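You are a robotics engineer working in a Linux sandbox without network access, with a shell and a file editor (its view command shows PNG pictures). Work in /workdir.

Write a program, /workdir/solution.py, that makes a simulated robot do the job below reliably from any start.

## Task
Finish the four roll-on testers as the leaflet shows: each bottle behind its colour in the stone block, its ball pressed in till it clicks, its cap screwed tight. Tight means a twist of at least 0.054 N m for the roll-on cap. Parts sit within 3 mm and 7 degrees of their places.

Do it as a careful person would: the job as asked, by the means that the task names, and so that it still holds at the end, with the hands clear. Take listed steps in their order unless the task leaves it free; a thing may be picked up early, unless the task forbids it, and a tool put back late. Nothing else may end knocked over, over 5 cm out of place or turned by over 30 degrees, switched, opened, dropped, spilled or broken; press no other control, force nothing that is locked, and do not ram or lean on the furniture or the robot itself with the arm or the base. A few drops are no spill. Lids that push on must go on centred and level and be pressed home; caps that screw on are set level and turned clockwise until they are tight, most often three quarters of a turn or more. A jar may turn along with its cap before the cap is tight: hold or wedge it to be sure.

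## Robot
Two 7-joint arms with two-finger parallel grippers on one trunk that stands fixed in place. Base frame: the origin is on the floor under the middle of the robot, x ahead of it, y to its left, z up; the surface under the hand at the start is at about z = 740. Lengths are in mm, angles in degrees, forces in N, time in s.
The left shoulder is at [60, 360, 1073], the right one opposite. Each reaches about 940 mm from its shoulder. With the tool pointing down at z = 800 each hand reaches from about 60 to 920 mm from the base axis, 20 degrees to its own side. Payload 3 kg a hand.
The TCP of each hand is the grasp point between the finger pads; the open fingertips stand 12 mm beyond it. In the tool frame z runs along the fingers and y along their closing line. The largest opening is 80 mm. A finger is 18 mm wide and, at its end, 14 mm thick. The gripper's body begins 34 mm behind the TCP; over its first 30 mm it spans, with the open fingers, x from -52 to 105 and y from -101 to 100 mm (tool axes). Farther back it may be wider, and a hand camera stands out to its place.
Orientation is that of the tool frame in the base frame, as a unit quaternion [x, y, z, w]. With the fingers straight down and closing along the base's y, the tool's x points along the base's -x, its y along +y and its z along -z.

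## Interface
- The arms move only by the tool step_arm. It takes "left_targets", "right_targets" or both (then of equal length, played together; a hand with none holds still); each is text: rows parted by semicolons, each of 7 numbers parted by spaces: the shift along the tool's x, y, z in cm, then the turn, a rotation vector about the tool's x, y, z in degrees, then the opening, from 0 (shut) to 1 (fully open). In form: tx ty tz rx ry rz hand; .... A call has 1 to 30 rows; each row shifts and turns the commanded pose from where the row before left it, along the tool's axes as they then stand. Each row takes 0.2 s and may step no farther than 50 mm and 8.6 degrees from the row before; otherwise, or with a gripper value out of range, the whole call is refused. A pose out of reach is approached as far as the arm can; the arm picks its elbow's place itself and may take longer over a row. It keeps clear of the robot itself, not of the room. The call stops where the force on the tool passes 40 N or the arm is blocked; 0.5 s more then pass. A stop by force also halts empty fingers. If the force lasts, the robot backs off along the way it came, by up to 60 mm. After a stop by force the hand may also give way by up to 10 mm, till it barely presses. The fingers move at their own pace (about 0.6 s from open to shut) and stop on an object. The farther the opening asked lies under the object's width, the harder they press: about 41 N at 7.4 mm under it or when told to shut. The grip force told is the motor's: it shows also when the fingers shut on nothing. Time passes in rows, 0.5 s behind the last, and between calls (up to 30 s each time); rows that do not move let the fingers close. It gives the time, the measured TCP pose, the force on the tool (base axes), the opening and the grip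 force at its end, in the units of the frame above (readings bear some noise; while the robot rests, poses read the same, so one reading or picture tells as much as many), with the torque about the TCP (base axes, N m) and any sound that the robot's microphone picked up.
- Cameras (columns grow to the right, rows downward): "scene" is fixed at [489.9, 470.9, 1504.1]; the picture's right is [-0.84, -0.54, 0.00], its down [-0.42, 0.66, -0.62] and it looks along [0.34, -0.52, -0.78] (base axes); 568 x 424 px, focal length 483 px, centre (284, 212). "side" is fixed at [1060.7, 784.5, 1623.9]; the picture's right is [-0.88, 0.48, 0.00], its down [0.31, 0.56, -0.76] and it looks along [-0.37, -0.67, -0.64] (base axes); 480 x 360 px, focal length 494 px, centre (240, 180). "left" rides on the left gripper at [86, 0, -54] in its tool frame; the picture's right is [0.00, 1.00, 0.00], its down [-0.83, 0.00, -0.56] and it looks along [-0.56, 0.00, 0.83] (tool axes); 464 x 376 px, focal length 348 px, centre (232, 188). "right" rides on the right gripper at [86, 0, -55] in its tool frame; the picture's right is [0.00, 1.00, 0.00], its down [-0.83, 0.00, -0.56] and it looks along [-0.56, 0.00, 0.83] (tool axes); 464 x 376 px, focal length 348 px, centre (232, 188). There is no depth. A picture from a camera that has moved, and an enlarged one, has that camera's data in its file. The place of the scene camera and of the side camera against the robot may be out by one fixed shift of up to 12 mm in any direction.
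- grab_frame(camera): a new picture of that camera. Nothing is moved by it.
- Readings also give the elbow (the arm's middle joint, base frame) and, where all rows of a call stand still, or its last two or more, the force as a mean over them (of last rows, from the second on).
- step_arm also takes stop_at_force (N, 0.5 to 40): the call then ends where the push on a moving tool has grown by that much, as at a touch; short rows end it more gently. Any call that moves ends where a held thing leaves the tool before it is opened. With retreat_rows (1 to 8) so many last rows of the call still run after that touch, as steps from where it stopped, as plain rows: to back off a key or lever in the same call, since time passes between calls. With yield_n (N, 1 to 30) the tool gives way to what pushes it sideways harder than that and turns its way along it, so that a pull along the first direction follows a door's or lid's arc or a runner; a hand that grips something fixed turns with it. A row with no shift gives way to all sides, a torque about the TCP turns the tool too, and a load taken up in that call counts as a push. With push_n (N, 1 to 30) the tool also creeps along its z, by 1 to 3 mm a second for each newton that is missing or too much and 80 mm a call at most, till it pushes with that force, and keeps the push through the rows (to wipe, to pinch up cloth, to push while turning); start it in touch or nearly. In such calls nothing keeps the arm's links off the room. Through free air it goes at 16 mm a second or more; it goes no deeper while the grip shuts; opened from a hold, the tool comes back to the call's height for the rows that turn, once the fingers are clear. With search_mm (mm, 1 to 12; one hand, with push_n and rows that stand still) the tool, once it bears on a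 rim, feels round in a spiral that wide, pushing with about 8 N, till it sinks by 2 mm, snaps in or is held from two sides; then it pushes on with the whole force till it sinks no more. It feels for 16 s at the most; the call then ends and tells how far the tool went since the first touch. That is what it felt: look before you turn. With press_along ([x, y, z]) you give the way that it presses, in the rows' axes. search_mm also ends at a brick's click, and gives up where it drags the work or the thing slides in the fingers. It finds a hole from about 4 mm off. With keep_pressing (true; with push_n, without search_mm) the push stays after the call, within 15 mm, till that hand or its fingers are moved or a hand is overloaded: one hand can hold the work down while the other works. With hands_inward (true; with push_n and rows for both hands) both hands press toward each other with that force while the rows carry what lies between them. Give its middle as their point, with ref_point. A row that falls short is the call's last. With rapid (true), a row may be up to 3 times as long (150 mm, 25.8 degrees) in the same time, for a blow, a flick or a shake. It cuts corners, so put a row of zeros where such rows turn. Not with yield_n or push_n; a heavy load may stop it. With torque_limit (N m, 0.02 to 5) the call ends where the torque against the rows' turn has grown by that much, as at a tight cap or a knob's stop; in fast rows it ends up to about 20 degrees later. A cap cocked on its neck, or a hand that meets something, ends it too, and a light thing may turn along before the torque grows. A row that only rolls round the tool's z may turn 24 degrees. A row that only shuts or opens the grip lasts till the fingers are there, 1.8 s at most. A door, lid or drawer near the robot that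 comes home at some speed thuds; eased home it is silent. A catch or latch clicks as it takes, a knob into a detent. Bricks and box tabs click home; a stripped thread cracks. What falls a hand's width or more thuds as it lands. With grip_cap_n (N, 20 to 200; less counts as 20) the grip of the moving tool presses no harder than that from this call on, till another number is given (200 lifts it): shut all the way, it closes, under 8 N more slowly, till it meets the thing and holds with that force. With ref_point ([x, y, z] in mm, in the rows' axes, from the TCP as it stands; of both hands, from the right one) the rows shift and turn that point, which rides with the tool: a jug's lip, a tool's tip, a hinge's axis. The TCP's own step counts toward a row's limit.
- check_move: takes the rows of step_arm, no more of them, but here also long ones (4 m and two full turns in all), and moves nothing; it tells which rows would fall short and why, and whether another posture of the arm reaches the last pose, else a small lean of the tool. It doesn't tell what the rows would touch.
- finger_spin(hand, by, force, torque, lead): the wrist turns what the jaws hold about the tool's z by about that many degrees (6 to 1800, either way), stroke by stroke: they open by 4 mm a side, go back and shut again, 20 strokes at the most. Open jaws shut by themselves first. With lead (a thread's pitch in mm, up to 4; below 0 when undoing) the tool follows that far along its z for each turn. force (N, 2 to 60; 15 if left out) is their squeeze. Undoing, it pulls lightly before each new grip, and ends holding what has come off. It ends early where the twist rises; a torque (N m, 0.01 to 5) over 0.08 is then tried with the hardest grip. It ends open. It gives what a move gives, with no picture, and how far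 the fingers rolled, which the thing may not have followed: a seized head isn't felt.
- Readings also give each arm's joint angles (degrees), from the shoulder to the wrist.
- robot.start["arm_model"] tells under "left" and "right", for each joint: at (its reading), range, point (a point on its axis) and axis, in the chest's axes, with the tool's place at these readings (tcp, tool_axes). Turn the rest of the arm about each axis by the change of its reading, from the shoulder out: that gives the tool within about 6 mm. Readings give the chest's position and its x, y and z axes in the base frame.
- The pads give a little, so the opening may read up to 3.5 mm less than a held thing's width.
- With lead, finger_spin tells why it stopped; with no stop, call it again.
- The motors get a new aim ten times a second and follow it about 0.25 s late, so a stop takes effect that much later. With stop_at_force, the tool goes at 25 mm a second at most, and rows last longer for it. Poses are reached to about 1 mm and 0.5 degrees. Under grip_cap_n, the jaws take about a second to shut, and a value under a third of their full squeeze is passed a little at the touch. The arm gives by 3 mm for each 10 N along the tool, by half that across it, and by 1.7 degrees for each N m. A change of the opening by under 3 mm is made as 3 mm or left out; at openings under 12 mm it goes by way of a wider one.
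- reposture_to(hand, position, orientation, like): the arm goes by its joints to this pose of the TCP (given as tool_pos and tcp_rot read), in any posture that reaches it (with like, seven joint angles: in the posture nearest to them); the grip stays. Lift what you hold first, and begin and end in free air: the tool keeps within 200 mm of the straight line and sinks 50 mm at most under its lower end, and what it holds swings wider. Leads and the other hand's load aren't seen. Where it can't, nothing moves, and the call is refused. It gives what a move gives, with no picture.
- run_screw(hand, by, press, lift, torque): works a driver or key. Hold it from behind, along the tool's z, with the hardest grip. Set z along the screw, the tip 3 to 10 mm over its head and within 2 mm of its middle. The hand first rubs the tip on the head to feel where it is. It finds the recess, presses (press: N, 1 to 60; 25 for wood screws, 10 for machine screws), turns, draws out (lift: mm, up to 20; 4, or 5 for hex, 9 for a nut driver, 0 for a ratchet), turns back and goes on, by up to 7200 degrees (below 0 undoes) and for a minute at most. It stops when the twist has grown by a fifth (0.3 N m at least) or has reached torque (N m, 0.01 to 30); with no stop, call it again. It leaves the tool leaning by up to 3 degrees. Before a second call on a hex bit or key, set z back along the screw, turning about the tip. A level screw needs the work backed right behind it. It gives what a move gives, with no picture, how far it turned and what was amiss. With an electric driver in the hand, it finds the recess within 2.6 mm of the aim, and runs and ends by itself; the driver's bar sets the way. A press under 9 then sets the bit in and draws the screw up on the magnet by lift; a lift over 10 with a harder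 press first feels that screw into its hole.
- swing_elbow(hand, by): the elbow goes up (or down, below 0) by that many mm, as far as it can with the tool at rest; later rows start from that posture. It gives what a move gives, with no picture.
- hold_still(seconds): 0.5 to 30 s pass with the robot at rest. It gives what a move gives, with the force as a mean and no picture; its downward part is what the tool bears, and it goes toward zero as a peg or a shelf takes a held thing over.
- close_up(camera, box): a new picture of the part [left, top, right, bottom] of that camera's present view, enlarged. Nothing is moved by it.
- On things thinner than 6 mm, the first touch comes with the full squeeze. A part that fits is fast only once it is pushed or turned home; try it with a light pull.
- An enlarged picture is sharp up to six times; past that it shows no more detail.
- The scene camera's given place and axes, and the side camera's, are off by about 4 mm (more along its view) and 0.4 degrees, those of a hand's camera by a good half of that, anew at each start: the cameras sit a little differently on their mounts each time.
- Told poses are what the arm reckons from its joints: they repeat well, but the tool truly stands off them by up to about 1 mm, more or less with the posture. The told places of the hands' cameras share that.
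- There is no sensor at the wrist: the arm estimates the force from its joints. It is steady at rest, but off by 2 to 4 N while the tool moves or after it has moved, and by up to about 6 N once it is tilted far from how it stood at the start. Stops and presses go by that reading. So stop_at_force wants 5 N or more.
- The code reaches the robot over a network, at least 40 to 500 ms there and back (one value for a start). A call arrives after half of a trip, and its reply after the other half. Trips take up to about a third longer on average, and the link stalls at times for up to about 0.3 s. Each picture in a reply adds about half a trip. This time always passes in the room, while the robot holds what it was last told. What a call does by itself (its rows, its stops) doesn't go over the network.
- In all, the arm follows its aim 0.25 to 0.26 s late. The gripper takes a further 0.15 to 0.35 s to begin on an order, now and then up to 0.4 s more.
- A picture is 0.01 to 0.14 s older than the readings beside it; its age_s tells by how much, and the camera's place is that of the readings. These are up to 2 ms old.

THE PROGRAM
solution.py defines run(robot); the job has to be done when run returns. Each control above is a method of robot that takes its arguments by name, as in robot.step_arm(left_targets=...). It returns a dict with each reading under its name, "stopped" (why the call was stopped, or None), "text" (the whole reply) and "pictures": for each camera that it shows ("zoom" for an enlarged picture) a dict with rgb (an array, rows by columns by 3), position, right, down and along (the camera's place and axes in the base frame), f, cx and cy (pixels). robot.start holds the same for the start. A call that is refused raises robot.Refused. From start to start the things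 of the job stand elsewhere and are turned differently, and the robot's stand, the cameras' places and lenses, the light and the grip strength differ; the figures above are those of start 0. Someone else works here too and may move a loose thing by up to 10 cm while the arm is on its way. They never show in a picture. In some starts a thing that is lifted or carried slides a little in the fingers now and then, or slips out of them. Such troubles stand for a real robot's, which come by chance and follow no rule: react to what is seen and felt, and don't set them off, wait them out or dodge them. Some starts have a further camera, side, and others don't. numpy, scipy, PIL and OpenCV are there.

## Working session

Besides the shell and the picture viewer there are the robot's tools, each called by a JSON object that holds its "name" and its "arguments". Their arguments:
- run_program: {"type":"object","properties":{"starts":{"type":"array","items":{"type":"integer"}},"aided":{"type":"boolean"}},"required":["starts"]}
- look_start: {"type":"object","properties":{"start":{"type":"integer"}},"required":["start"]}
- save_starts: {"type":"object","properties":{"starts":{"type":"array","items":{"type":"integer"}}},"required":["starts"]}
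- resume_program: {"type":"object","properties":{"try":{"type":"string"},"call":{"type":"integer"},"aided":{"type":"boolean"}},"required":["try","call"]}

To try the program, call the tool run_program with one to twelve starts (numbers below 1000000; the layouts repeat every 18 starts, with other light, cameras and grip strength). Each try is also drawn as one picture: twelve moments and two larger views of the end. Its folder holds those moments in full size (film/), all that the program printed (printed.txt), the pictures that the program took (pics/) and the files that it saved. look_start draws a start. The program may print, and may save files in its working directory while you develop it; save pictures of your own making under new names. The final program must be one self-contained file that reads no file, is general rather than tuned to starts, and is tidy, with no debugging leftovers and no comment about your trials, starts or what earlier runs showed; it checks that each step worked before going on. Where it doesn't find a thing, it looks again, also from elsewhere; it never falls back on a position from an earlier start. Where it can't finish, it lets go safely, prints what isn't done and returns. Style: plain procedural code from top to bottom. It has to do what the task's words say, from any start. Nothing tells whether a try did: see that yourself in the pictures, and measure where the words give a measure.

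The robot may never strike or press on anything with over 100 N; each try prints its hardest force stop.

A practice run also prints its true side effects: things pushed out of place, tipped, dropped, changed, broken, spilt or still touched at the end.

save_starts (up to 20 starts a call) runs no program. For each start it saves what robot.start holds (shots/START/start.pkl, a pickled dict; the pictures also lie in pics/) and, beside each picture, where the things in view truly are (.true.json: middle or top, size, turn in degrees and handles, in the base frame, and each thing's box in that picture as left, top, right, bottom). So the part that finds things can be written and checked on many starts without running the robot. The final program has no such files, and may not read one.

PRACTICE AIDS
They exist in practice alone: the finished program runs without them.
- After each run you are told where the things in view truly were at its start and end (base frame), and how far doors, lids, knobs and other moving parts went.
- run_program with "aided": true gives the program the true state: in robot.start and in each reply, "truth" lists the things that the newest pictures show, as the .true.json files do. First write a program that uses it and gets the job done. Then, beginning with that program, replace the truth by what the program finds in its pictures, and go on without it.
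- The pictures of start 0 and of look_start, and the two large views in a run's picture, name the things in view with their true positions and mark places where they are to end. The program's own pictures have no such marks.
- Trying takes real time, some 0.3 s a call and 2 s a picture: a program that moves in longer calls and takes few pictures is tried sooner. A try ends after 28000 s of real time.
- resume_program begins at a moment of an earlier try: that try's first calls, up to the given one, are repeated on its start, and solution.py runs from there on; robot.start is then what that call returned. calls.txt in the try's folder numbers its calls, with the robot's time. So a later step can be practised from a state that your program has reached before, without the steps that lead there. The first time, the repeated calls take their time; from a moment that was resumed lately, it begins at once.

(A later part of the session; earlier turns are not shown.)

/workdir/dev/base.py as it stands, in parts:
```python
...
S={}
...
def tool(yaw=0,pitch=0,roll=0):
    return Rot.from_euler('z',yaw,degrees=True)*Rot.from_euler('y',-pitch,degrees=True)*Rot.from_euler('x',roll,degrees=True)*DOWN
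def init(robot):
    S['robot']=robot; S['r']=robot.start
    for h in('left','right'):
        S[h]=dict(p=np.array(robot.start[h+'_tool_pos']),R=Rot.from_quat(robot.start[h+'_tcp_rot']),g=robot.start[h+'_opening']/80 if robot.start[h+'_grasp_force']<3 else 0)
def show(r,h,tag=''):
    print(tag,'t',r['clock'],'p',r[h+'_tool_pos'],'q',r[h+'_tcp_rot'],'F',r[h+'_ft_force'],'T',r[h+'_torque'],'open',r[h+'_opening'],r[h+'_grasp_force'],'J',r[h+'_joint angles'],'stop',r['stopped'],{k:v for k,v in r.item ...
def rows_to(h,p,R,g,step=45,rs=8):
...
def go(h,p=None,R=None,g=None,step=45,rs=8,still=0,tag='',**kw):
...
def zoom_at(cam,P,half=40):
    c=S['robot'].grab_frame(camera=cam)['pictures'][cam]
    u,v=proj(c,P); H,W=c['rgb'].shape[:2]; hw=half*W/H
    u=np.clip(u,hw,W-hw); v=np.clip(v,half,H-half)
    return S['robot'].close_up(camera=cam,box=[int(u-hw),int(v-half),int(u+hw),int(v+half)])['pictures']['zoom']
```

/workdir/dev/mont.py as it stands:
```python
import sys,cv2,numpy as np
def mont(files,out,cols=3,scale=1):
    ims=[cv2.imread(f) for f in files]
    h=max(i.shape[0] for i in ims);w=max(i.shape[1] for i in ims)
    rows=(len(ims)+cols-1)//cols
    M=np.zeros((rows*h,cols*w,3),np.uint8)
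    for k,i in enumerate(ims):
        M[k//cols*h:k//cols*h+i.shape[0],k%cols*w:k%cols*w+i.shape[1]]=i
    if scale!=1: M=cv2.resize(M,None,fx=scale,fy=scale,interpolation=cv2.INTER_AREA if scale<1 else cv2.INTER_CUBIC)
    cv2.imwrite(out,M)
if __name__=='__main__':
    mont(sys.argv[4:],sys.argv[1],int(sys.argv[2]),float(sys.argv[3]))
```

```bash
cd /workdir; sed -e 's/{"[lr][a-z]* joints allow[^]]*\]/{/' -e 's/the commanded pose[^"]*//g' runs/004_start3/printed.txt | cut -c1-290 | grep -v '^chest' | head -64
```

```text
 ->[ 480. -400. 1000.] t 1.6 p [480.4, -400.8, 1000.2] q [0.0, 1.0, 0.001, 0.0] F [-0.3, 1.8, -1.0] T [-0.31, 0.1, -0.05] open 80.0 0.1 J [-0.8, -16.1, -4.8, 147.5, -1.7, 48.6, -4.3] stop None {}
 ->[520. 137. 860.] t 3.1 p [519.7, 137.2, 860.2] q [0.002, 1.0, 0.0, 0.0] F [0.5, 0.1, 0.3] T [-0.08, 0.32, -0.1] open 48.1 0.2 J [19.7, 14.7, 5.9, 135.3, -2.9, 30.1, 27.7] stop None {}
 ->[520. 137. 789.] t 4.8 p [520.1, 136.9, 788.9] q [0.002, 1.0, 0.0, 0.0] F [-0.4, 0.5, 1.6] T [-0.13, -0.14, -0.15] open 48.1 0.1 J [20.8, 25.1, 4.4, 133.9, -5.1, 21.2, 29.4] stop None {}
grip ->[520. 137. 789.] t 6.2 p [520.1, 136.9, 789.0] q [-0.002, 1.0, 0.0, 0.0] F [-0.4, 0.1, 1.8] T [-0.09, -0.11, -0.11] open 19.1 39.8 J [20.9, 25.0, 4.3, 133.9, -5.0, 21.1, 29.7] stop None {}
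 ->[520. 137. 880.] t 7.6 p [519.6, 136.8, 879.4] q [-0.002, 1.0, 0.0, 0.002] F [0.0, 0.6, -0.6] T [-0.1, -0.05, -0.01] open 0.0 26.7 J [19.6, 12.0, 6.1, 135.5, -2.4, 32.5, 27.9] stop stopped in row 4 (left hand): the held thing left the tool; 
 ->[594.25  16.58 880.  ] t 9.3 p [594.3, 16.7, 879.9] q [-0.002, 1.0, 0.001, 0.0] F [-0.8, -0.3, -0.1] T [-0.02, 0.02, -0.3] open 0.0 26.8 J [26.0, 28.9, 7.1, 108.1, -5.1, 43.4, 36.2] stop None {}
 ->[594.25  16.58 823.  ] t 10.7 p [594.0, 16.2, 822.9] q [-0.002, 1.0, 0.0, 0.0] F [0.0, -0.9, 0.9] T [-0.02, 0.01, 0.05] open 0.0 26.9 J [26.6, 35.1, 6.4, 107.7, -6.0, 37.5, 36.9] stop None {}
insert ->[594.25  16.58 785.  ] t 13.3 p [594.6, 16.2, 785.2] q [-0.002, 1.0, 0.0, 0.0] F [0.5, 0.4, 1.3] T [-0.31, 0.2, 0.15] open 0.0 27.1 J [27.1, 39.6, 5.8, 106.5, -6.5, 34.1, 37.2] stop None {}
 t 14.5 p [594.6, 16.3, 785.1] q [-0.002, 1.0, 0.0, 0.0] F [0.5, 0.5, 1.3] T [-0.32, 0.2, 0.15] open 0.0 27.0 J [27.1, 39.6, 5.8, 106.6, -6.5, 34.1, 37.2] stop None {}
[{'name': 'calendula roll-on bottle', 'centre': [542.0, 105.0, 750.0], 'size': [20.0, 20.0, 70.0], 'yaw': 39.0, 'tilt': 90, 'foot_top_z': [738.0, 762.0]}]
search ->[594.6  16.2 785.2] t 29.1 p [587.1, 23.2, 780.2] q [0.004, 1.0, -0.002, 0.001] F [-9.1, -5.0, 10.8] T [-0.15, 0.04, -0.02] open 0.0 27.0 J [26.8, 39.0, 5.8, 108.8, -6.6, 32.4, 36.3] stop None {, 'the left tool went since the first touch': [-7.3, 6.9, 0.0]}
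, 147.6, -1.7, 48.5, -4.1]
right_elbow: [50.8, -366.9, 1398.9]
left joints allow a turn about the tool's z of: [280.0, -120.0]
the left tool went since the first touch: [-7.3, 6.9, 0.0]
 ->[587.1  23.2 780.2] t 31.3 p [587.5, 23.7, 780.3] q [0.003, 1.0, -0.001, 0.0] F [0.6, 1.3, 0.7] T [-0.29, 0.01, -0.25] open 33.9 0.0 J [26.8, 39.0, 5.7, 108.8, -6.5, 32.4, 36.4] stop None {}
 ->[594.25  16.58 880.  ] t 33.0 p [596.7, 20.8, 875.5] q [0.003, 1.0, -0.001, 0.0] F [-0.8, 0.6, -1.1] T [-0.32, -0.13, -0.22] open 33.9 0.1 J [25.7, 29.3, 7.0, 108.2, -4.9, 42.7, 35.1] stop None {}
[{'name': 'calendula roll-on bottle', 'centre': [542.0, 105.0, 750.0], 'size': [20.0, 20.0, 70.0], 'yaw': 39.0, 'tilt': 90, 'foot_top_z': [738.0, 762.0]}]
 ->[650. 110. 860.] t 34.6 p [652.7, 114.9, 855.6] q [0.0, 1.0, 0.001, 0.002] F [-0.6, -0.2, 0.3] T [-0.12, -0.04, -0.15] open 48.1 0.1 J [17.9, 32.2, 4.9, 106.6, -4.1, 41.2, 25.1] stop None {}
 ->[650. 110. 789.] t 36.3 p [652.9, 114.4, 784.0] q [0.0, 1.0, 0.002, 0.002] F [0.3, -0.4, -0.5] T [0.0, 0.18, -0.12] open 48.1 0.0 J [18.6, 40.4, 4.0, 105.0, -5.1, 34.6, 25.9] stop None {}
grip ->[650. 110. 789.] t 37.7 p [653.0, 114.6, 784.6] q [0.0, 1.0, 0.002, 0.003] F [0.1, -0.3, -0.4] T [-0.04, 0.16, -0.19] open 19.1 39.8 J [18.6, 40.4, 4.0, 105.1, -5.1, 34.6, 25.9] stop None {}
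 ->[650. 110. 880.] t 39.2 p [652.6, 115.0, 876.0] q [0.0, 1.0, 0.002, 0.002] F [0.8, 0.6, -0.7] T [-0.06, -0.15, 0.08] open 19.1 40.0 J [18.0, 30.1, 4.8, 106.7, -4.0, 43.3, 25.1] stop None {}
 ->[548.36  13.37 880.  ] t 40.7 p [551.9, 18.1, 875.4] q [-0.001, 1.0, 0.003, 0.003] F [0.4, 1.2, -0.5] T [-0.3, 0.02, -0.09] open 19.1 39.8 J [27.7, 24.3, 7.3, 116.7, -5.4, 39.2, 38.6] stop None {}
 ->[548.36  13.37 823.  ] t 42.2 p [551.5, 17.6, 818.6] q [0.0, 1.0, 0.003, 0.001] F [-0.2, 0.1, 0.1] T [-0.2, -0.01, -0.27] open 19.1 40.5 J [28.3, 31.0, 6.5, 116.0, -6.6, 33.4, 39.4] stop None {}
insert ->[548.36  13.37 785.  ] t 43.9 p [552.0, 17.5, 812.5] q [0.0, 1.0, 0.003, 0.001] F [0.0, -0.2, 1.3] T [-0.06, -0.04, -0.1] open 19.1 40.1 J [28.4, 31.8, 6.4, 115.8, -6.7, 32.9, 39.5] stop stopped in row 4 (left hand): the force on the tool changed by as much as was asked; "the forc
 t 45.1 p [551.6, 17.9, 812.5] q [0.0, 1.0, 0.003, 0.001] F [0.0, -0.5, 0.8] T [-0.04, -0.1, -0.22] open 19.1 40.4 J [28.4, 31.7, 6.4, 115.9, -6.7, 32.8, 39.5] stop None {}
[{'name': 'mint roll-on bottle', 'centre': [549.0, 18.0, 803.0], 'size': [20.0, 20.0, 70.0], 'yaw': -90.0, 'tilt': 0, 'foot_top_z': [768.0, 838.0]}]
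search ->[552.   17.5 812.5] t 50.2 p [551.6, 14.3, 794.6] q [-0.001, 1.0, -0.001, 0.0] F [0.5, 0.4, 1.4] T [-0.25, 0.23, 0.01] open 19.1 40.0 J [28.6, 34.2, 6.3, 115.1, -6.7, 31.0, 39.6] stop stopped in row 4 (left hand): it sank and bears again, or is held from two sides; 
80.0, -120.0]
the left tool went since the first touch: [-0.2, -3.2, -18.0]
stopped in row 4 (left hand): it sank and bears again, or is held from two sides; 
 ->[551.6  14.3 794.6] t 51.9 p [551.6, 14.3, 794.5] q [-0.001, 1.0, -0.001, 0.0] F [0.8, 0.3, -0.1] T [-0.26, 0.22, 0.0] open 33.1 0.2 J [28.6, 34.2, 6.3, 115.1, -6.7, 31.0, 39.6] stop None {}
 ->[548.36  13.37 880.  ] t 53.4 p [548.8, 13.4, 879.6] q [-0.001, 1.0, -0.001, 0.0] F [0.6, 1.6, 1.0] T [-0.26, -0.05, -0.3] open 33.1 0.1 J [27.7, 23.8, 7.8, 116.7, -4.8, 39.7, 38.7] stop None {}
[{'name': 'mint roll-on bottle', 'centre': [549.0, 14.0, 785.0], 'size': [20.0, 20.0, 70.0], 'yaw': -90.0, 'tilt': 0, 'foot_top_z': [750.0, 820.0]}]
 ->[500. 300. 950.] t 55.8 p [500.2, 300.3, 949.1] q [0.0, 1.0, -0.002, 0.001] F [0.7, 0.9, -1.0] T [-0.34, 0.09, -0.31] open 33.1 0.1 J [9.8, -6.7, -2.1, 146.6, 0.0, 40.0, 7.7] stop None {}
 ->[683. -74. 860.] t 59.2 p [683.7, -75.0, 860.3] q [0.001, 1.0, 0.001, 0.001] F [0.7, 1.2, 0.9] T [-0.18, 0.05, -0.18] open 31.6 0.0 J [18.9, 38.6, 6.6, 94.8, -5.5, 46.8, 27.9] stop None {}
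 ->[683. -74. 776.] t 61.9 p [683.0, -74.3, 776.1] q [0.001, 1.0, 0.001, 0.001] F [0.6, -1.2, -0.7] T [0.0, 0.0, -0.09] open 31.6 0.1 J [19.7, 47.6, 5.6, 92.8, -6.3, 39.7, 28.4] stop None {}
grip ->[683. -74. 776.] t 63.6 p [683.2, -74.2, 776.4] q [0.001, 1.0, 0.001, 0.001] F [0.8, -1.2, -0.4] T [0.01, 0.02, -0.09] open 13.0 39.9 J [19.7, 47.6, 5.6, 92.9, -6.3, 39.7, 28.4] stop None {}
 ->[683. -74. 880.] t 65.3 p [683.2, -74.6, 879.6] q [0.001, 1.0, 0.001, 0.0] F [0.7, 0.1, 0.1] T [0.07, 0.16, -0.15] open 13.0 40.2 J [19.0, 36.7, 6.5, 94.8, -5.1, 48.7, 27.7] stop None {}
 ->[594.25  16.58 880.  ] t 66.6 p [594.6, 16.3, 880.5] q [0.001, 1.0, 0.001, 0.002] F [1.7, 1.5, -1.7] T [-0.13, 0.15, -0.05] open 13.0 39.3 J [27.6, 31.6, 8.3, 103.5, -6.1, 45.1, 39.1] stop None {}
 ->[594.25  16.58 846.  ] t 67.8 p [594.4, 16.3, 846.1] q [0.001, 1.0, 0.001, 0.001] F [0.9, 1.2, -0.5] T [-0.24, 0.08, -0.14] open 13.0 39.7 J [27.9, 35.1, 7.8, 103.5, -6.7, 41.7, 39.4] stop None {}
insert ->[594.25  16.58 825.  ] t 70.5 p [594.8, 16.3, 825.2] q [0.001, 1.0, 0.001, 0.001] F [0.1, 1.9, 0.0] T [-0.16, 0.11, 0.11] open 13.0 39.8 J [28.2, 37.5, 7.5, 103.1, -7.1, 39.7, 39.6] stop None {}
 t 71.7 p [594.8, 16.2, 825.2] q [0.001, 1.0, 0.001, 0.001] F [0.2, 1.9, -0.1] T [-0.17, 0.11, 0.11] open 13.0 39.9 J [28.2, 37.5, 7.5, 103.1, -7.0, 39.7, 39.6] stop None {}
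[{'name': 'roller ball', 'centre': [595.0, 16.0, 814.0], 'size': [14.0, 14.0, 22.0], 'yaw': -92.0, 'tilt': 0, 'foot_top_z': [803.0, 825.0]}]
search ->[594.8  16.3 825.2] t 85.7 p [594.1, 8.2, 780.1] q [0.006, 1.0, 0.0, 0.003] F [4.5, 2.2, 8.1] T [-0.37, 0.23, -0.12] open 12.8 40.1 J [28.6, 42.0, 6.2, 103.2, -7.6, 35.0, 40.1] stop None {, 'the right tool went since the first touch': [-0.8, -8.6, 0.0]}
, 42.0, 6.2, 103.2, -7.6, 35.0, 40.1]
right_elbow: [294.8, -221.9, 1252.8]
right joints allow a turn about the tool's z of: [110.0, -280.0]
the right tool went since the first touch: [-0.8, -8.6, 0.0]
 ->[594.1   8.2 780.1] t 88.2 p [593.7, 8.1, 780.1] q [0.007, 1.0, 0.0, 0.002] F [0.7, 1.3, 0.7] T [-0.12, 0.23, -0.21] open 31.9 0.2 J [28.6, 41.9, 6.3, 103.2, -7.5, 35.1, 40.2] stop None {}
 ->[594.25  16.58 860.  ] t 89.7 p [590.7, 16.7, 855.8] q [0.007, 1.0, 0.0, 0.003] F [1.5, 1.2, -1.2] T [-0.26, 0.07, -0.24] open 31.9 0.0 J [28.6, 33.6, 7.4, 104.3, -6.3, 42.2, 40.1] stop None {}
[]
 ->[ 682. -119.  860.] t 92.0 p [678.1, -118.3, 855.6] q [-0.003, 1.0, 0.002, -0.004] F [-0.1, 2.3, 0.3] T [-0.29, 0.06, -0.17] open 31.9 0.1 J [16.2, 35.8, 5.7, 100.3, -4.2, 44.5, 23.6] stop None {}
 ->[ 682. -119.  776.] t 93.9 p [678.9, -118.8, 774.2] q [-0.002, 1.0, 0.0, -0.003] F [-1.6, 1.3, 7.5] T [-0.23, -0.01, -0.18] open 31.9 0.2 J [17.0, 44.9, 4.6, 98.4, -5.2, 37.2, 24.3] stop None {}
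grip ->[ 682. -119.  776.] t 95.6 p [679.1, -117.9, 774.3] q [-0.002, 1.0, 0.0, 0.0] F [-0.2, 1.9, 6.4] T [-0.13, -0.04, -0.13] open 13.0 40.0 J [17.1, 44.9, 4.6, 98.5, -5.3, 36.9, 24.4] stop None {}
 ->[ 682. -119.  880.] t 97.3 p [678.5, -119.0, 874.6] q [-0.001, 1.0, 0.0, -0.002] F [0.3, 0.5, -1.4] T [-0.11, -0.02, -0.16] open 13.0 39.6 J [16.4, 33.7, 5.5, 100.5, -4.1, 46.2, 23.6] stop None {}
 ->[548.36  13.37 880.  ] t 99.0 p [545.2, 13.5, 876.9] q [-0.001, 1.0, 0.0, -0.001] F [0.9, 0.1, 0.1] T [-0.09, 0.02, -0.07] open 13.0 39.6 J [29.2, 26.1, 8.7, 113.5, -5.7, 40.9, 41.2] stop None {}
 ->[548.36  13.37 846.  ] t 100.3 p [545.0, 13.7, 842.3] q [-0.001, 1.0, 0.0, -0.002] F [-0.5, 0.4, -1.2] T [-0.05, -0.03, -0.19] open 13.0 40.1 J [29.6, 30.0, 8.1, 113.3, -6.5, 37.3, 41.7] stop None {}
insert ->[548.36  13.37 825.  ] t 102.0 p [545.0, 13.8, 840.1] q [-0.001, 1.0, 0.0, -0.002] F [-0.4, -0.9, -0.3] T [-0.05, -0.01, -0.12] open 13.0 40.0 J [29.6, 30.2, 8.1, 113.3, -6.5, 37.1, 41.7] stop stopped in row 3 (right hand): the force on the tool changed by as much as was asked; "t
 t 103.2 p [545.0, 13.8, 840.1] q [-0.001, 1.0, 0.0, -0.002] F [-0.5, -0.8, -0.5] T [-0.06, 0.0, -0.12] open 13.0 40.1 J [29.6, 30.2, 8.1, 113.3, -6.5, 37.1, 41.7] stop None {}
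[{'name': 'roller ball', 'centre': [548.0, 14.0, 831.0], 'size': [14.0, 14.0, 22.0], 'yaw': -92.0, 'tilt': 0, 'foot_top_z': [820.0, 843.0]}]
search ->[545.   13.8 840.1] t 119.3 p [547.1, 12.3, 832.5] q [-0.001, 1.0, -0.006, -0.002] F [-1.8, -1.0, 0.6] T [-0.22, 0.09, -0.16] open 13.0 39.7 J [30.2, 31.3, 7.3, 112.6, -7.1, 37.1, 42.2] stop stopped in row 4 (right hand): it sank and bears again, or is held from two sides; 
]
the right tool went since the first touch: [1.5, -2.1, -7.6]
```

View /workdir/runs/004_start3/film.png

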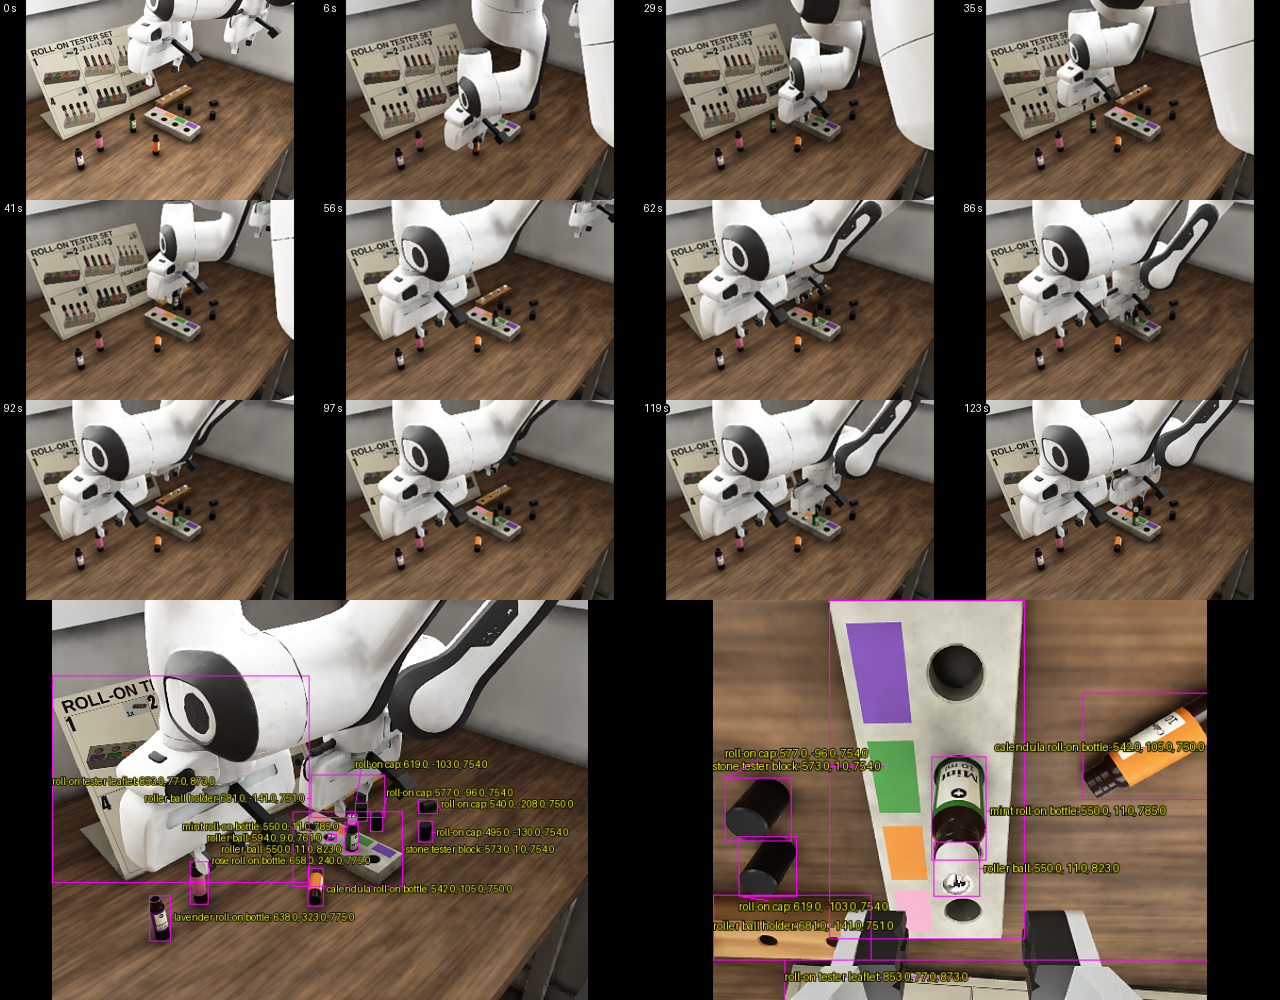

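```bash
cd /workdir; tail -3 runs/004_start3/calls.txt; python3 - <<'E'
s=open('dev/base.py').read()
s=s.replace("""    print(tag,'t',r['clock'],'p',r[h+'_tool_pos'],'q',r[h+'_tcp_rot'],'F',r[h+'_ft_force'],'T',r[h+'_torque'],'open',r[h+'_opening'],r[h+'_grasp_force'],'J',r[h+'_joint angles'],'stop',r['stopped'],{k:v for k,v in r.items() if not(k.startswith(('left_','right_','chest')) or k in('text','truth','pictures','clock','stopped'))})""",
"""    R=Rot.from_quat(r[h+'_tcp_rot']).as_matrix()
    print(tag,'t',r['clock'],'p',r[h+'_tool_pos'],'yaw %.1f'%np.degrees(np.arctan2(-R[0,1],R[1,1])),'F',r[h+'_ft_force'],'T',r[h+'_torque'],'g',r[h+'_opening'],r[h+'_grasp_force'],r['stopped'] or '',{k:v for k,v in r.items() if not(k.startswith(('left_','right_','chest','stopped')) or 'joints allow' in k or k in('text','truth','pictures','clock'))} or '')
def sync(h,r):
    S[h].update(p=np.array(r[h+'_tool_pos']),R=Rot.from_quat(r[h+'_tcp_rot']),g=r[h+'_opening']/80 if r[h+'_grasp_force']<3 else 0)
def tr(r,P,rad=15):
    print('     ',[(t['name'][:9],t['centre'],t['yaw'],t['tilt']) for t in r['truth'] if np.hypot(t['centre'][0]-P[0],t['centre'][1]-P[1])<rad])""")
open('dev/base.py','w').write(s)
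E
cat > dev/e3.py <<'E'
def run(robot):
    init(robot)
    h=np.array([550,11.])
    c=[495,-130]
    go('right',[550,11,880])
    go('right',[c[0],c[1],880],tool(0),0.5)
    go('right',[c[0],c[1],765],step=25,still=1)
    go('right',g=0,still=1,tag='grip')
    go('right',[c[0],c[1],880],step=25)
    go('right',[h[0],h[1],880])
    r=go('right',[h[0],h[1],866],still=1); 
    zoom_at('right',[h[0],h[1],840],70)
    r=go('right',[h[0],h[1],825],step=4,stop_at_force=6,tag='down'); tr(r,h)
    zoom_at('right',[h[0],h[1],830],70)
    r=go('right',g=0.4,still=2); tr(r,h)
    for i in range(8):
        r=robot.finger_spin(hand='right',by=120,force=15,torque=0.07,lead=2.7); show(r,'right','spin'); tr(r,h)
    print(r['text'][-500:])
    sync('right',r)
    zoom_at('right',[h[0],h[1],830],70)
    go('right',[h[0],h[1],880],step=25)
E
cat dev/base.py dev/e3.py > solution.py
```

```text
70 122.5 s grab_frame
71 122.7 s close_up
72 123.0 s grab_frame
```

{"name": "resume_program", "arguments": {"try": "004_start3", "call": 72, "aided": true}}

```text
start 3: the program ran to its end; ended at 271 s after 24 calls; force stops 0; side effects: none; picture: runs/005_start3/film.png
truly, at the start (base frame, mm): stone tester block middle [572.0, 5.0, 754.0], turned 4.0 degrees; lavender roll-on bottle middle [638.0, 323.0, 775.0], turned -96.0 degrees; mint roll-on bottle middle [650.0, 110.0, 775.0], turned -90.0 degrees; calendula roll-on bottle middle [520.0, 137.0, 775.0], turned -43.0 degrees; rose roll-on bottle middle [658.0, 240.0, 775.0], turned 67.0 degrees; roller ball middle [683.0, -74.0, 765.0], turned -92.0 degrees; roll-on cap middle [619.0, -103.0, 754.0], turned -68.0 degrees; roller ball middle [682.0, -119.0, 765.0], turned -92.0 degrees; roll-on cap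 middle [577.0, -96.0, 754.0], turned -96.0 degrees; roller ball middle [681.0, -164.0, 765.0], turned -92.0 degrees; roll-on cap middle [495.0, -130.0, 754.0], turned -100.0 degrees; roller ball middle [679.0, -209.0, 765.0], turned -92.0 degrees; roll-on cap middle [540.0, -208.0, 750.0], turned -110.0 degrees; roller ball holder middle [681.0, -141.0, 751.0], turned -92.0 degrees; roll-on tester leaflet middle [853.0, 77.0, 873.0], turned -96.0 degrees
truly, at the end (base frame, mm): stone tester block middle [573.0, 1.0, 754.0], turned 1.0 degrees; lavender roll-on bottle middle [638.0, 323.0, 775.0], turned -96.0 degrees; mint roll-on bottle middle [550.0, 11.0, 785.0], turned -177.0 degrees; calendula roll-on bottle middle [542.0, 105.0, 750.0], turned 39.0 degrees; rose roll-on bottle middle [658.0, 240.0, 775.0], turned 67.0 degrees; roller ball middle [594.0, 9.0, 761.0], turned -92.0 degrees; roll-on cap middle [619.0, -103.0, 754.0], turned -68.0 degrees; roller ball middle [550.0, 11.0, 823.0], turned -178.0 degrees; roll-on cap middle [577.0, -96.0, 754.0], turned -96.0 degrees; roller ball middle [680.0, -164.0, 765.0], turned -91.0 degrees; roll-on cap middle [550.0, 11.0, 829.0], turned 18.0 degrees; roll-on cap middle [540.0, -208.0, 750.0], turned -110.0 degrees; roller ball holder middle [681.0, -141.0, 751.0], turned -91.0 degrees; roll-on tester leaflet middle [853.0, 77.0, 873.0], turned -96.0 degrees; sage spray bottle middle [530.0, 561.0, 786.0], turned -90.0 degrees; nettle dropper bottle middle [596.0, 561.0, 791.0], turned -112.0 degrees
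trokes': 3}
      [('mint roll', [550.0, 11.0, 785.0], 64.0, 0), ('roller ba', [550.0, 11.0, 823.0], 63.0, 0), ('roll-on c', [550.0, 11.0, 830.0], 19.0, 0)]
spin t 187.1 p [549.9, 10.2, 839.9] yaw -0.0 F [0.9, 1.1, -1.4] T [-0.27, 0.16, -0.2] g 33.3 0.0  {'fingers rolled': 120.0, 'strokes': 3}
      [('mint roll', [550.0, 11.0, 785.0], -38.0, 0), ('roller ba', [550.0, 11.0, 823.0], -40.0, 0), ('roll-on c', [550.0, 11.0, 829.0], -101.0, 0)]
spin t 203.7 p [549.0, 10.6, 839.8] yaw -0.2 F [1.0, 0.3, -0.1] T [-0.18, 0.11, -0.34] g 32.2 0.2  {'fingers rolled': 120.0, 'strokes': 3}
      [('mint roll', [550.0, 11.0, 785.0], -128.0, 0), ('roller ba', [550.0, 11.0, 823.0], -129.0, 0), ('roll-on c', [550.0, 11.0, 829.0], 138.0, 0)]
spin t 220.6 p [549.7, 10.4, 839.7] yaw -0.2 F [-0.9, -0.1, -0.7] T [-0.1, -0.1, -0.15] g 32.5 0.1  {'fingers rolled': 120.0, 'strokes': 3}
      [('mint roll', [550.0, 10.0, 785.0], 137.0, 0), ('roller ba', [550.0, 10.0, 823.0], 136.0, 0), ('roll-on c', [550.0, 10.0, 829.0], 19.0, 0)]
spin t 236.8 p [550.3, 11.2, 839.5] yaw -0.5 F [0.2, 2.4, -2.0] T [-0.27, -0.08, -0.2] g 33.1 0.1  {'fingers rolled': 120.0, 'strokes': 3}
      [('mint roll', [550.0, 10.0, 785.0], 39.0, 0), ('roller ba', [550.0, 10.0, 823.0], 37.0, 0), ('roll-on c', [550.0, 10.0, 829.0], -102.0, 0)]
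spin t 253.4 p [549.8, 11.2, 839.4] yaw -0.5 F [-0.4, 1.3, -0.2] T [-0.04, -0.12, -0.28] g 32.2 0.1  {'fingers rolled': 120.0, 'strokes': 3}
      [('mint roll', [549.0, 11.0, 785.0], -71.0, 0), ('roller ba', [549.0, 11.0, 823.0], -72.0, 0), ('roll-on c', [549.0, 11.0, 829.0], 138.0, 0)]
spin t 269.6 p [549.9, 10.2, 838.9] yaw -0.8 F [0.9, 1.7, -1.2] T [-0.18, 0.13, -0.24] g 32.5 0.1  {'fingers rolled': 120.0, 'strokes': 3}
      [('mint roll', [550.0, 11.0, 785.0], -177.0, 0), ('roller ba', [550.0, 11.0, 823.0], -178.0, 0), ('roll-on c', [550.0, 11.0, 829.0], 18.0, 0)]
1]
left_elbow: [105.9, 355.0, 1396.2]
right_tool_pos: [549.9, 10.2, 838.9]
right_tcp_rot: [0.007, 1.0, -0.012, 0.004]
right_ft_force: [0.9, 1.7, -1.2]
right_mean force: [0.92, 1.65, -1.16]
right_torque: [-0.18, 0.13, -0.24]
right_opening: 32.5
right_grasp_force: 0.1
right_joint angles: [37.5, 30.3, -0.2, 112.7, -2.1, 37.4, 39.8]
right_elbow: [243.0, -219.9, 1304.1]
chest position: [0.1, -0.1, 1073.0]
chest axes: [[1.0, 0.0, 0.0], [0.0, 1.0, 0.0], [0.0, 0.0, 1.0]]
fingers rolled: 120.0
strokes: 3
 ->[550.  11. 880.] t 271.2 p [549.7, 11.0, 880.2] yaw -0.8 F [-0.3, 0.9, -1.6] T [-0.17, 0.01, -0.18] g 32.5 0.2
```

```bash
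cd /workdir; head -16 runs/005_start3/printed.txt | cut -c1-330; cat runs/005_start3/calls.txt | sed -n '70,100p' | tr '\n' ';'; cd runs/005_start3/pics; ls *zoom.png; python3 /workdir/dev/mont.py /workdir/view/a.png 4 1 $(ls *zoom.png | tail -8)
```

```text
 ->[550.  11. 880.] t 124.0 p [549.0, 10.9, 879.9] yaw 0.1 F [1.8, 1.4, -0.2] T [-0.17, 0.26, -0.18] g 31.9 0.0  
 ->[ 495. -130.  880.] t 125.5 p [494.7, -130.0, 878.8] yaw 0.2 F [-0.1, 2.1, -1.7] T [-0.24, 0.09, -0.23] g 40.0 0.0  
 ->[ 495. -130.  765.] t 127.4 p [495.6, -129.8, 764.8] yaw 0.1 F [1.5, 0.6, 0.4] T [-0.15, 0.18, -0.13] g 40.0 0.1  
grip ->[ 495. -130.  765.] t 128.8 p [495.5, -129.8, 764.9] yaw 0.1 F [1.4, 0.6, 0.3] T [-0.15, 0.15, -0.13] g 20.0 40.2  
 ->[ 495. -130.  880.] t 130.5 p [494.8, -129.7, 879.4] yaw 0.1 F [0.7, 0.0, -1.9] T [-0.21, 0.03, -0.3] g 20.0 40.4  
 ->[550.  11. 880.] t 132.2 p [550.5, 10.9, 880.4] yaw 0.2 F [1.2, 0.4, -0.2] T [-0.17, 0.18, -0.16] g 20.0 40.3  
 ->[550.  11. 866.] t 133.2 p [550.0, 10.8, 865.9] yaw 0.1 F [0.2, 0.7, 0.1] T [-0.27, 0.02, -0.16] g 20.0 40.3  
down ->[550.  11. 825.] t 136.3 p [550.2, 10.5, 840.0] yaw 0.1 F [1.5, 0.2, 1.9] T [-0.12, 0.21, -0.01] g 20.0 40.2 stopped in row 9 (right hand): the force on the tool changed by as much as was asked; the commanded pose now lies on the row's line, as far along as the tool got 
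      [('mint roll', [549.0, 10.0, 785.0], -91.0, 0), ('roller ba', [549.0, 11.0, 823.0], -92.0, 0), ('roll-on c', [549.0, 11.0, 830.0], -101.0, 0)]
 ->[550.2  10.5 840. ] t 138.3 p [550.2, 10.6, 840.0] yaw 0.1 F [1.5, 0.2, 1.7] T [-0.11, 0.18, -0.01] g 31.9 0.0  
      [('mint roll', [549.0, 10.0, 785.0], -91.0, 0), ('roller ba', [549.0, 10.0, 823.0], -92.0, 0), ('roll-on c', [549.0, 10.0, 830.0], -101.0, 0)]
spin t 154.5 p [549.5, 10.6, 839.9] yaw -0.1 F [0.5, 0.2, -0.1] T [-0.12, 0.04, -0.18] g 32.2 0.1  {'fingers rolled': 120.0, 'strokes': 3}
      [('mint roll', [550.0, 11.0, 785.0], 170.0, 0), ('roller ba', [550.0, 11.0, 823.0], 169.0, 0), ('roll-on c', [550.0, 11.0, 830.0], 139.0, 0)]
spin t 170.9 p [549.6, 10.8, 839.8] yaw -0.0 F [-0.3, 0.6, -0.7] T [-0.09, -0.04, -0.11] g 32.5 0.0  {'fingers rolled': 120.0, 'strokes': 3}
      [('mint roll', [550.0, 11.0, 785.0], 64.0, 0), ('roller ba', [550.0, 11.0, 823.0], 63.0, 0), ('roll-on c', [550.0, 11.0, 830.0], 19.0, 0)]
spin t 187.1 p [549.9, 10.2, 839.9] yaw -0.0 F [0.9, 1.1, -1.4] T [-0.27, 0.16, -0.2] g 33.3 0.0  {'fingers rolled': 120.0, 'strokes': 3}
70 122.5 s grab_frame;71 122.7 s close_up;72 123.0 s grab_frame;73 124.0 s step_arm;74 125.5 s step_arm;75 127.4 s step_arm;76 128.8 s step_arm;77 130.5 s step_arm;78 132.2 s step_arm;79 133.2 s step_arm;80 133.4 s grab_frame;81 133.7 s close_up;82 136.3 s step_arm;83 136.4 s grab_frame;84 136.7 s close_up;85 138.3 s step_arm;86 154.5 s finger_spin;87 170.9 s finger_spin;88 187.1 s finger_spin;89 203.7 s finger_spin;90 220.6 s finger_spin;91 236.8 s finger_spin;92 253.4 s finger_spin;93 269.6 s finger_spin;94 269.7 s grab_frame;95 270.0 s close_up;96 271.2 s step_arm;097_zoom.png
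101_zoom.png
120_zoom.png
```

View /workdir/view/a.png

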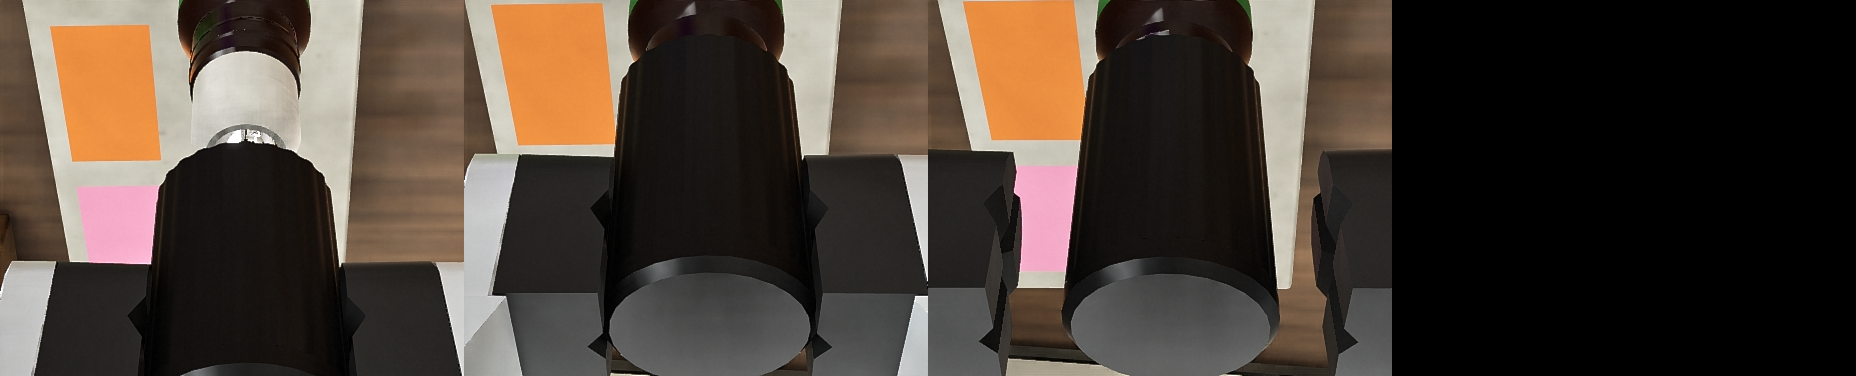

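```bash
cd /workdir; cat > dev/e4.py <<'E'
def yaws(r,h):
    d={t['name'][:9]:t for t in r['truth'] if np.hypot(t['centre'][0]-h[0],t['centre'][1]-h[1])<12}
    b=d['mint roll'];c=d['roll-on c']
    return 'bottle %.0f cap %.0f rel %.0f z %.0f tilt %s %s'%(b['yaw'],c['yaw'],(b['yaw']-c['yaw'])%360,c['centre'][2],b['tilt'],c['tilt'])
def run(robot):
    init(robot)
    h=np.array([550,11.])
    r=go('right',R=tool(170),g=0.4)
    r=go('right',g=0,still=1); print(yaws(r,h))
    for i in range(9):
        r=robot.step_arm(right_targets=';'.join(['0 0 0 0 0 6 0']*5),push_n=20,keep_pressing=True)
        print(r['clock'],r['right_tool_pos'],r['right_ft_force'],r['right_torque'],r['stopped'],r.get('heard'),yaws(r,h))
    print(r['text'][-400:])
E
cat dev/base.py dev/e4.py > solution.py
```

```text
(no output)
```

{"name": "resume_program", "arguments": {"try": "005_start3", "call": 85, "aided": true}}

```text
start 3: the program ran to its end; ended at 160 s after 11 calls; force stops 0; side effects: roll calendula cap is still touched; picture: runs/006_start3/film.png
truly, at the start (base frame, mm): stone tester block middle [572.0, 5.0, 754.0], turned 4.0 degrees; lavender roll-on bottle middle [638.0, 323.0, 775.0], turned -96.0 degrees; mint roll-on bottle middle [650.0, 110.0, 775.0], turned -90.0 degrees; calendula roll-on bottle middle [520.0, 137.0, 775.0], turned -43.0 degrees; rose roll-on bottle middle [658.0, 240.0, 775.0], turned 67.0 degrees; roller ball middle [683.0, -74.0, 765.0], turned -92.0 degrees; roll-on cap middle [619.0, -103.0, 754.0], turned -68.0 degrees; roller ball middle [682.0, -119.0, 765.0], turned -92.0 degrees; roll-on cap middle [577.0, -96.0, 754.0], turned -96.0 degrees; roller ball middle [681.0, -164.0, 765.0], turned -92.0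 degrees; roll-on cap middle [495.0, -130.0, 754.0], turned -100.0 degrees; roller ball middle [679.0, -209.0, 765.0], turned -92.0 degrees; roll-on cap middle [540.0, -208.0, 750.0], turned -110.0 degrees; roller ball holder middle [681.0, -141.0, 751.0], turned -92.0 degrees; roll-on tester leaflet middle [853.0, 77.0, 873.0], turned -96.0 degrees
truly, at the end (base frame, mm): stone tester block middle [573.0, 1.0, 754.0], turned 1.0 degrees; lavender roll-on bottle middle [638.0, 323.0, 775.0], turned -96.0 degrees; mint roll-on bottle middle [550.0, 12.0, 785.0], turned -95.0 degrees; calendula roll-on bottle middle [542.0, 105.0, 750.0], turned 39.0 degrees; rose roll-on bottle middle [658.0, 240.0, 775.0], turned 67.0 degrees; roller ball middle [594.0, 9.0, 761.0], turned -92.0 degrees; roll-on cap middle [619.0, -103.0, 754.0], turned -68.0 degrees; roll-on cap middle [577.0, -96.0, 754.0], turned -96.0 degrees; roller ball middle [680.0, -164.0, 765.0], turned -91.0 degrees; roll-on cap middle [551.0, 12.0, 827.0], turned -13.0 degrees; roll-on cap middle [540.0, -208.0, 750.0], turned -110.0 degrees; roller ball holder middle [681.0, -141.0, 751.0], turned -91.0 degrees; roll-on tester leaflet middle [853.0, 77.0, 873.0], turned -96.0 degrees; sage spray bottle middle [530.0, 561.0, 786.0], turned -90.0 degrees; nettle dropper bottle middle [596.0, 561.0, 791.0], turned -112.0 degrees; ginger pill bottle middle [662.0, 561.0, 775.0], turned -79.0 degrees
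 ->[550.1  10.5 840.3] t 143.4 p [549.9, 11.0, 840.0] yaw 169.9 F [-0.1, 0.2, 0.3] T [-0.05, -0.02, -0.18] g 31.9 0.0  
 ->[550.1  10.5 840.3] t 144.8 p [550.1, 10.9, 840.1] yaw 169.8 F [0.2, -0.1, 0.3] T [-0.03, 0.01, -0.17] g 20.3 40.1  
bottle -91 cap -101 rel 10 z 830 tilt 0 0
146.5 [552.2, 11.5, 839.2] [-2.1, -1.8, 20.0] [-0.52, 0.14, -0.23] None None bottle -92 cap -130 rel 38 z 829 tilt 1 1
148.2 [551.7, 11.5, 838.9] [-3.5, -3.1, 18.6] [-0.24, 0.37, -0.13] None None bottle -92 cap -160 rel 68 z 829 tilt 1 1
149.9 [551.5, 12.3, 838.4] [-2.8, -2.6, 20.7] [-0.22, 0.25, -0.09] None None bottle -92 cap 169 rel 99 z 829 tilt 2 2
151.6 [552.0, 12.7, 838.2] [-1.5, -1.9, 17.4] [-0.26, 0.15, -0.25] None None bottle -92 cap 138 rel 130 z 829 tilt 2 2
153.3 [552.7, 12.3, 838.0] [-2.0, -1.0, 19.3] [-0.49, 0.03, -0.17] None None bottle -93 cap 109 rel 158 z 829 tilt 3 3
155.0 [553.0, 11.7, 837.7] [-1.4, -1.1, 19.6] [-0.52, 0.06, -0.12] None None bottle -94 cap 78 rel 188 z 828 tilt 3 3
156.7 [552.1, 11.0, 837.4] [-1.2, -1.5, 18.0] [-0.54, 0.06, -0.1] None None bottle -95 cap 48 rel 217 z 828 tilt 2 2
158.4 [551.7, 11.6, 836.8] [-1.9, -2.8, 19.7] [-0.29, 0.37, -0.05] None None bottle -95 cap 18 rel 247 z 828 tilt 2 2
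160.1 [551.3, 12.4, 836.5] [-2.1, -1.0, 18.6] [-0.1, 0.29, -0.25] None None bottle -95 cap -13 rel 278 z 827 tilt 1 1
1.0, 18.6]
right_still pressing with: 20
right_torque: [-0.1, 0.29, -0.25]
right_opening: 20.3
right_grasp_force: 40.0
right_joint angles: [65.5, 35.2, -29.3, 111.5, 26.6, 39.6, 120.1]
right_elbow: [197.0, -158.1, 1290.1]
right joints allow a turn about the tool's z of: [10.0, -360.0]
chest position: [-0.3, -0.3, 1073.0]
chest axes: [[1.0, 0.0, 0.0004], [0.0, 1.0, 0.0002], [-0.0004, -0.0002, 1.0]]
```

```bash
cd /workdir; tail -2 runs/006_start3/calls.txt; cat > dev/e4.py <<'E'
def yaws(r,h):
    d={t['name'][:9]:t for t in r['truth'] if np.hypot(t['centre'][0]-h[0],t['centre'][1]-h[1])<12}
    b=d['mint roll'];c=d['roll-on c']
    return 'bottle %.0f cap %.0f rel %.0f z %.0f tilt %s %s'%(b['yaw'],c['yaw'],(b['yaw']-c['yaw'])%360,c['centre'][2],b['tilt'],c['tilt'])
def run(robot):
    init(robot)
    h=np.array([550,11.])
    for k in range(2):
        r=robot.step_arm(right_targets='0 0 0 0 0 0 0.4;0 0 0 0 0 0 0.4'); sync('right',r); show(r,'right')
        r=go('right',[550,11,838],R=tool(0),g=0.4)
        r=go('right',R=tool(170),g=0.4)
        r=go('right',g=0,still=1); print(yaws(r,h))
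        for i in range(18):
            r=robot.step_arm(right_targets=';'.join(['0 0 0 0 0 5 0']*3),push_n=20,keep_pressing=True,**({'torque_limit':0.07} if k else {}))
            print(r['clock'],r['right_tool_pos'],r['right_ft_force'],r['right_torque'],(r['stopped'] or '')[:90],r.get('heard') or '',yaws(r,h))
E
cat dev/base.py dev/e4.py > solution.py
```

```text
95 158.4 s step_arm
96 160.1 s step_arm
```

{"name": "resume_program", "arguments": {"try": "006_start3", "call": 96, "aided": true}}

```text
start 3: the program ran to its end; ended at 229 s after 44 calls; force stops 0; side effects: roll calendula cap is still touched; picture: runs/007_start3/film.png
truly, at the start (base frame, mm): stone tester block middle [572.0, 5.0, 754.0], turned 4.0 degrees; lavender roll-on bottle middle [638.0, 323.0, 775.0], turned -96.0 degrees; mint roll-on bottle middle [650.0, 110.0, 775.0], turned -90.0 degrees; calendula roll-on bottle middle [520.0, 137.0, 775.0], turned -43.0 degrees; rose roll-on bottle middle [658.0, 240.0, 775.0], turned 67.0 degrees; roller ball middle [683.0, -74.0, 765.0], turned -92.0 degrees; roll-on cap middle [619.0, -103.0, 754.0], turned -68.0 degrees; roller ball middle [682.0, -119.0, 765.0], turned -92.0 degrees; roll-on cap middle [577.0, -96.0, 754.0], turned -96.0 degrees; roller ball middle [681.0, -164.0, 765.0], turned -92.0 degrees; roll-on cap middle [495.0, -130.0, 754.0], turned -100.0 degrees; roller ball middle [679.0, -209.0, 765.0], turned -92.0 degrees; roll-on cap middle [540.0, -208.0, 750.0], turned -110.0 degrees; roller ball holder middle [681.0, -141.0, 751.0], turned -92.0 degrees; roll-on tester leaflet middle [853.0, 77.0, 873.0], turned -96.0 degrees
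truly, at the end (base frame, mm): stone tester block middle [573.0, 1.0, 754.0], turned 1.0 degrees; lavender roll-on bottle middle [638.0, 323.0, 775.0], turned -96.0 degrees; mint roll-on bottle middle [552.0, 12.0, 786.0], turned -88.0 degrees; calendula roll-on bottle middle [542.0, 105.0, 750.0], turned 39.0 degrees; rose roll-on bottle middle [658.0, 240.0, 775.0], turned 67.0 degrees; roller ball middle [594.0, 9.0, 761.0], turned -92.0 degrees; roll-on cap middle [619.0, -103.0, 754.0], turned -68.0 degrees; roll-on cap middle [577.0, -96.0, 754.0], turned -96.0 degrees; roll-on cap middle [557.0, 14.0, 824.0], turned -82.0 degrees; roll-on cap middle [540.0, -208.0, 750.0], turned -110.0 degrees; roller ball holder middle [681.0, -141.0, 751.0], turned -91.0 degrees; roll-on tester leaflet middle [853.0, 77.0, 873.0], turned -96.0 degrees; sage spray bottle middle [530.0, 561.0, 786.0], turned -90.0 degrees; nettle dropper bottle middle [596.0, 561.0, 791.0], turned -112.0 degrees; ginger pill bottle middle [662.0, 561.0, 775.0], turned -79.0 degrees; cayenne pill bottle middle [530.0, 627.0, 775.0], turned -101.0 degrees
 19.7] [-0.43, 0.36, -0.21]   bottle -97 cap 44 rel 219 z 825 tilt 2 2
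212.6 [552.9, 11.4, 837.1] [-0.3, 0.5, 2.1] [-0.23, 0.11, -0.16] stopped in row 2 (right hand): the torque grew by the amount asked; the commanded pose is   bottle -94 cap 42 rel 224 z 825 tilt 2 2
214.3 [552.8, 11.8, 837.0] [-0.3, 0.6, 1.4] [-0.39, -0.02, -0.18] stopped in row 3 (right hand): the torque grew by the amount asked; the commanded pose is   bottle -95 cap 27 rel 238 z 825 tilt 2 2
215.3 [553.1, 11.8, 837.0] [-1.3, 0.5, 1.3] [-0.06, -0.06, -0.2] stopped in row 2 (right hand): the torque grew by the amount asked; the commanded pose is   bottle -92 cap 25 rel 243 z 825 tilt 2 2
217.0 [553.3, 12.0, 836.9] [-0.2, 1.8, 1.6] [-0.29, 0.12, -0.16] stopped in row 3 (right hand): the torque grew by the amount asked; the commanded pose is   bottle -92 cap 9 rel 259 z 825 tilt 3 3
218.3 [553.4, 12.4, 836.8] [-1.3, 0.4, 1.7] [-0.21, -0.1, -0.16] stopped in row 3 (right hand): the torque grew by the amount asked; the commanded pose is   bottle -90 cap 2 rel 268 z 825 tilt 3 3
219.6 [553.6, 13.3, 836.5] [-4.2, -1.5, 18.5] [-0.31, 0.31, -0.22]   bottle -90 cap -13 rel 283 z 825 tilt 4 4
220.5 [553.6, 13.0, 836.7] [-0.9, -0.1, 2.6] [-0.25, 0.03, -0.27] stopped in row 2 (right hand): the torque grew by the amount asked; the commanded pose is   bottle -86 cap -14 rel 288 z 825 tilt 4 4
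221.8 [554.2, 14.0, 836.6] [0.3, 0.4, 2.5] [-0.15, 0.08, -0.15] stopped in row 3 (right hand): the torque grew by the amount asked; the commanded pose is   bottle -86 cap -24 rel 298 z 825 tilt 5 5
223.1 [555.7, 15.8, 836.1] [-2.1, -0.9, 17.7] [-0.2, -0.03, -0.16]   bottle -88 cap -39 rel 311 z 825 tilt 7 7
224.4 [556.3, 15.5, 835.9] [-2.7, -1.0, 18.8] [-0.18, 0.05, -0.2]   bottle -88 cap -54 rel 326 z 824 tilt 7 7
225.7 [556.4, 15.2, 836.1] [-2.4, -2.4, 5.3] [-0.27, 0.07, -0.08] stopped in row 3 (right hand): the torque grew by the amount asked; the commanded pose is   bottle -88 cap -63 rel 335 z 825 tilt 7 7
227.0 [557.6, 14.8, 835.7] [-4.5, -5.6, 19.5] [-0.37, -0.08, -0.21]   bottle -89 cap -78 rel 349 z 824 tilt 8 8
228.1 [557.1, 14.2, 836.0] [-0.7, 0.5, 0.8] [-0.31, 0.04, -0.26] stopped in row 3 (right hand): the torque grew by the amount asked; the commanded pose is   bottle -88 cap -81 rel 353 z 824 tilt 7 7
229.1 [557.2, 14.1, 836.0] [-0.2, 1.9, -0.2] [-0.28, -0.1, -0.2] stopped in row 2 (right hand): the torque grew by the amount asked; the commanded pose is   bottle -88 cap -82 rel 354 z 824 tilt 7 7
```

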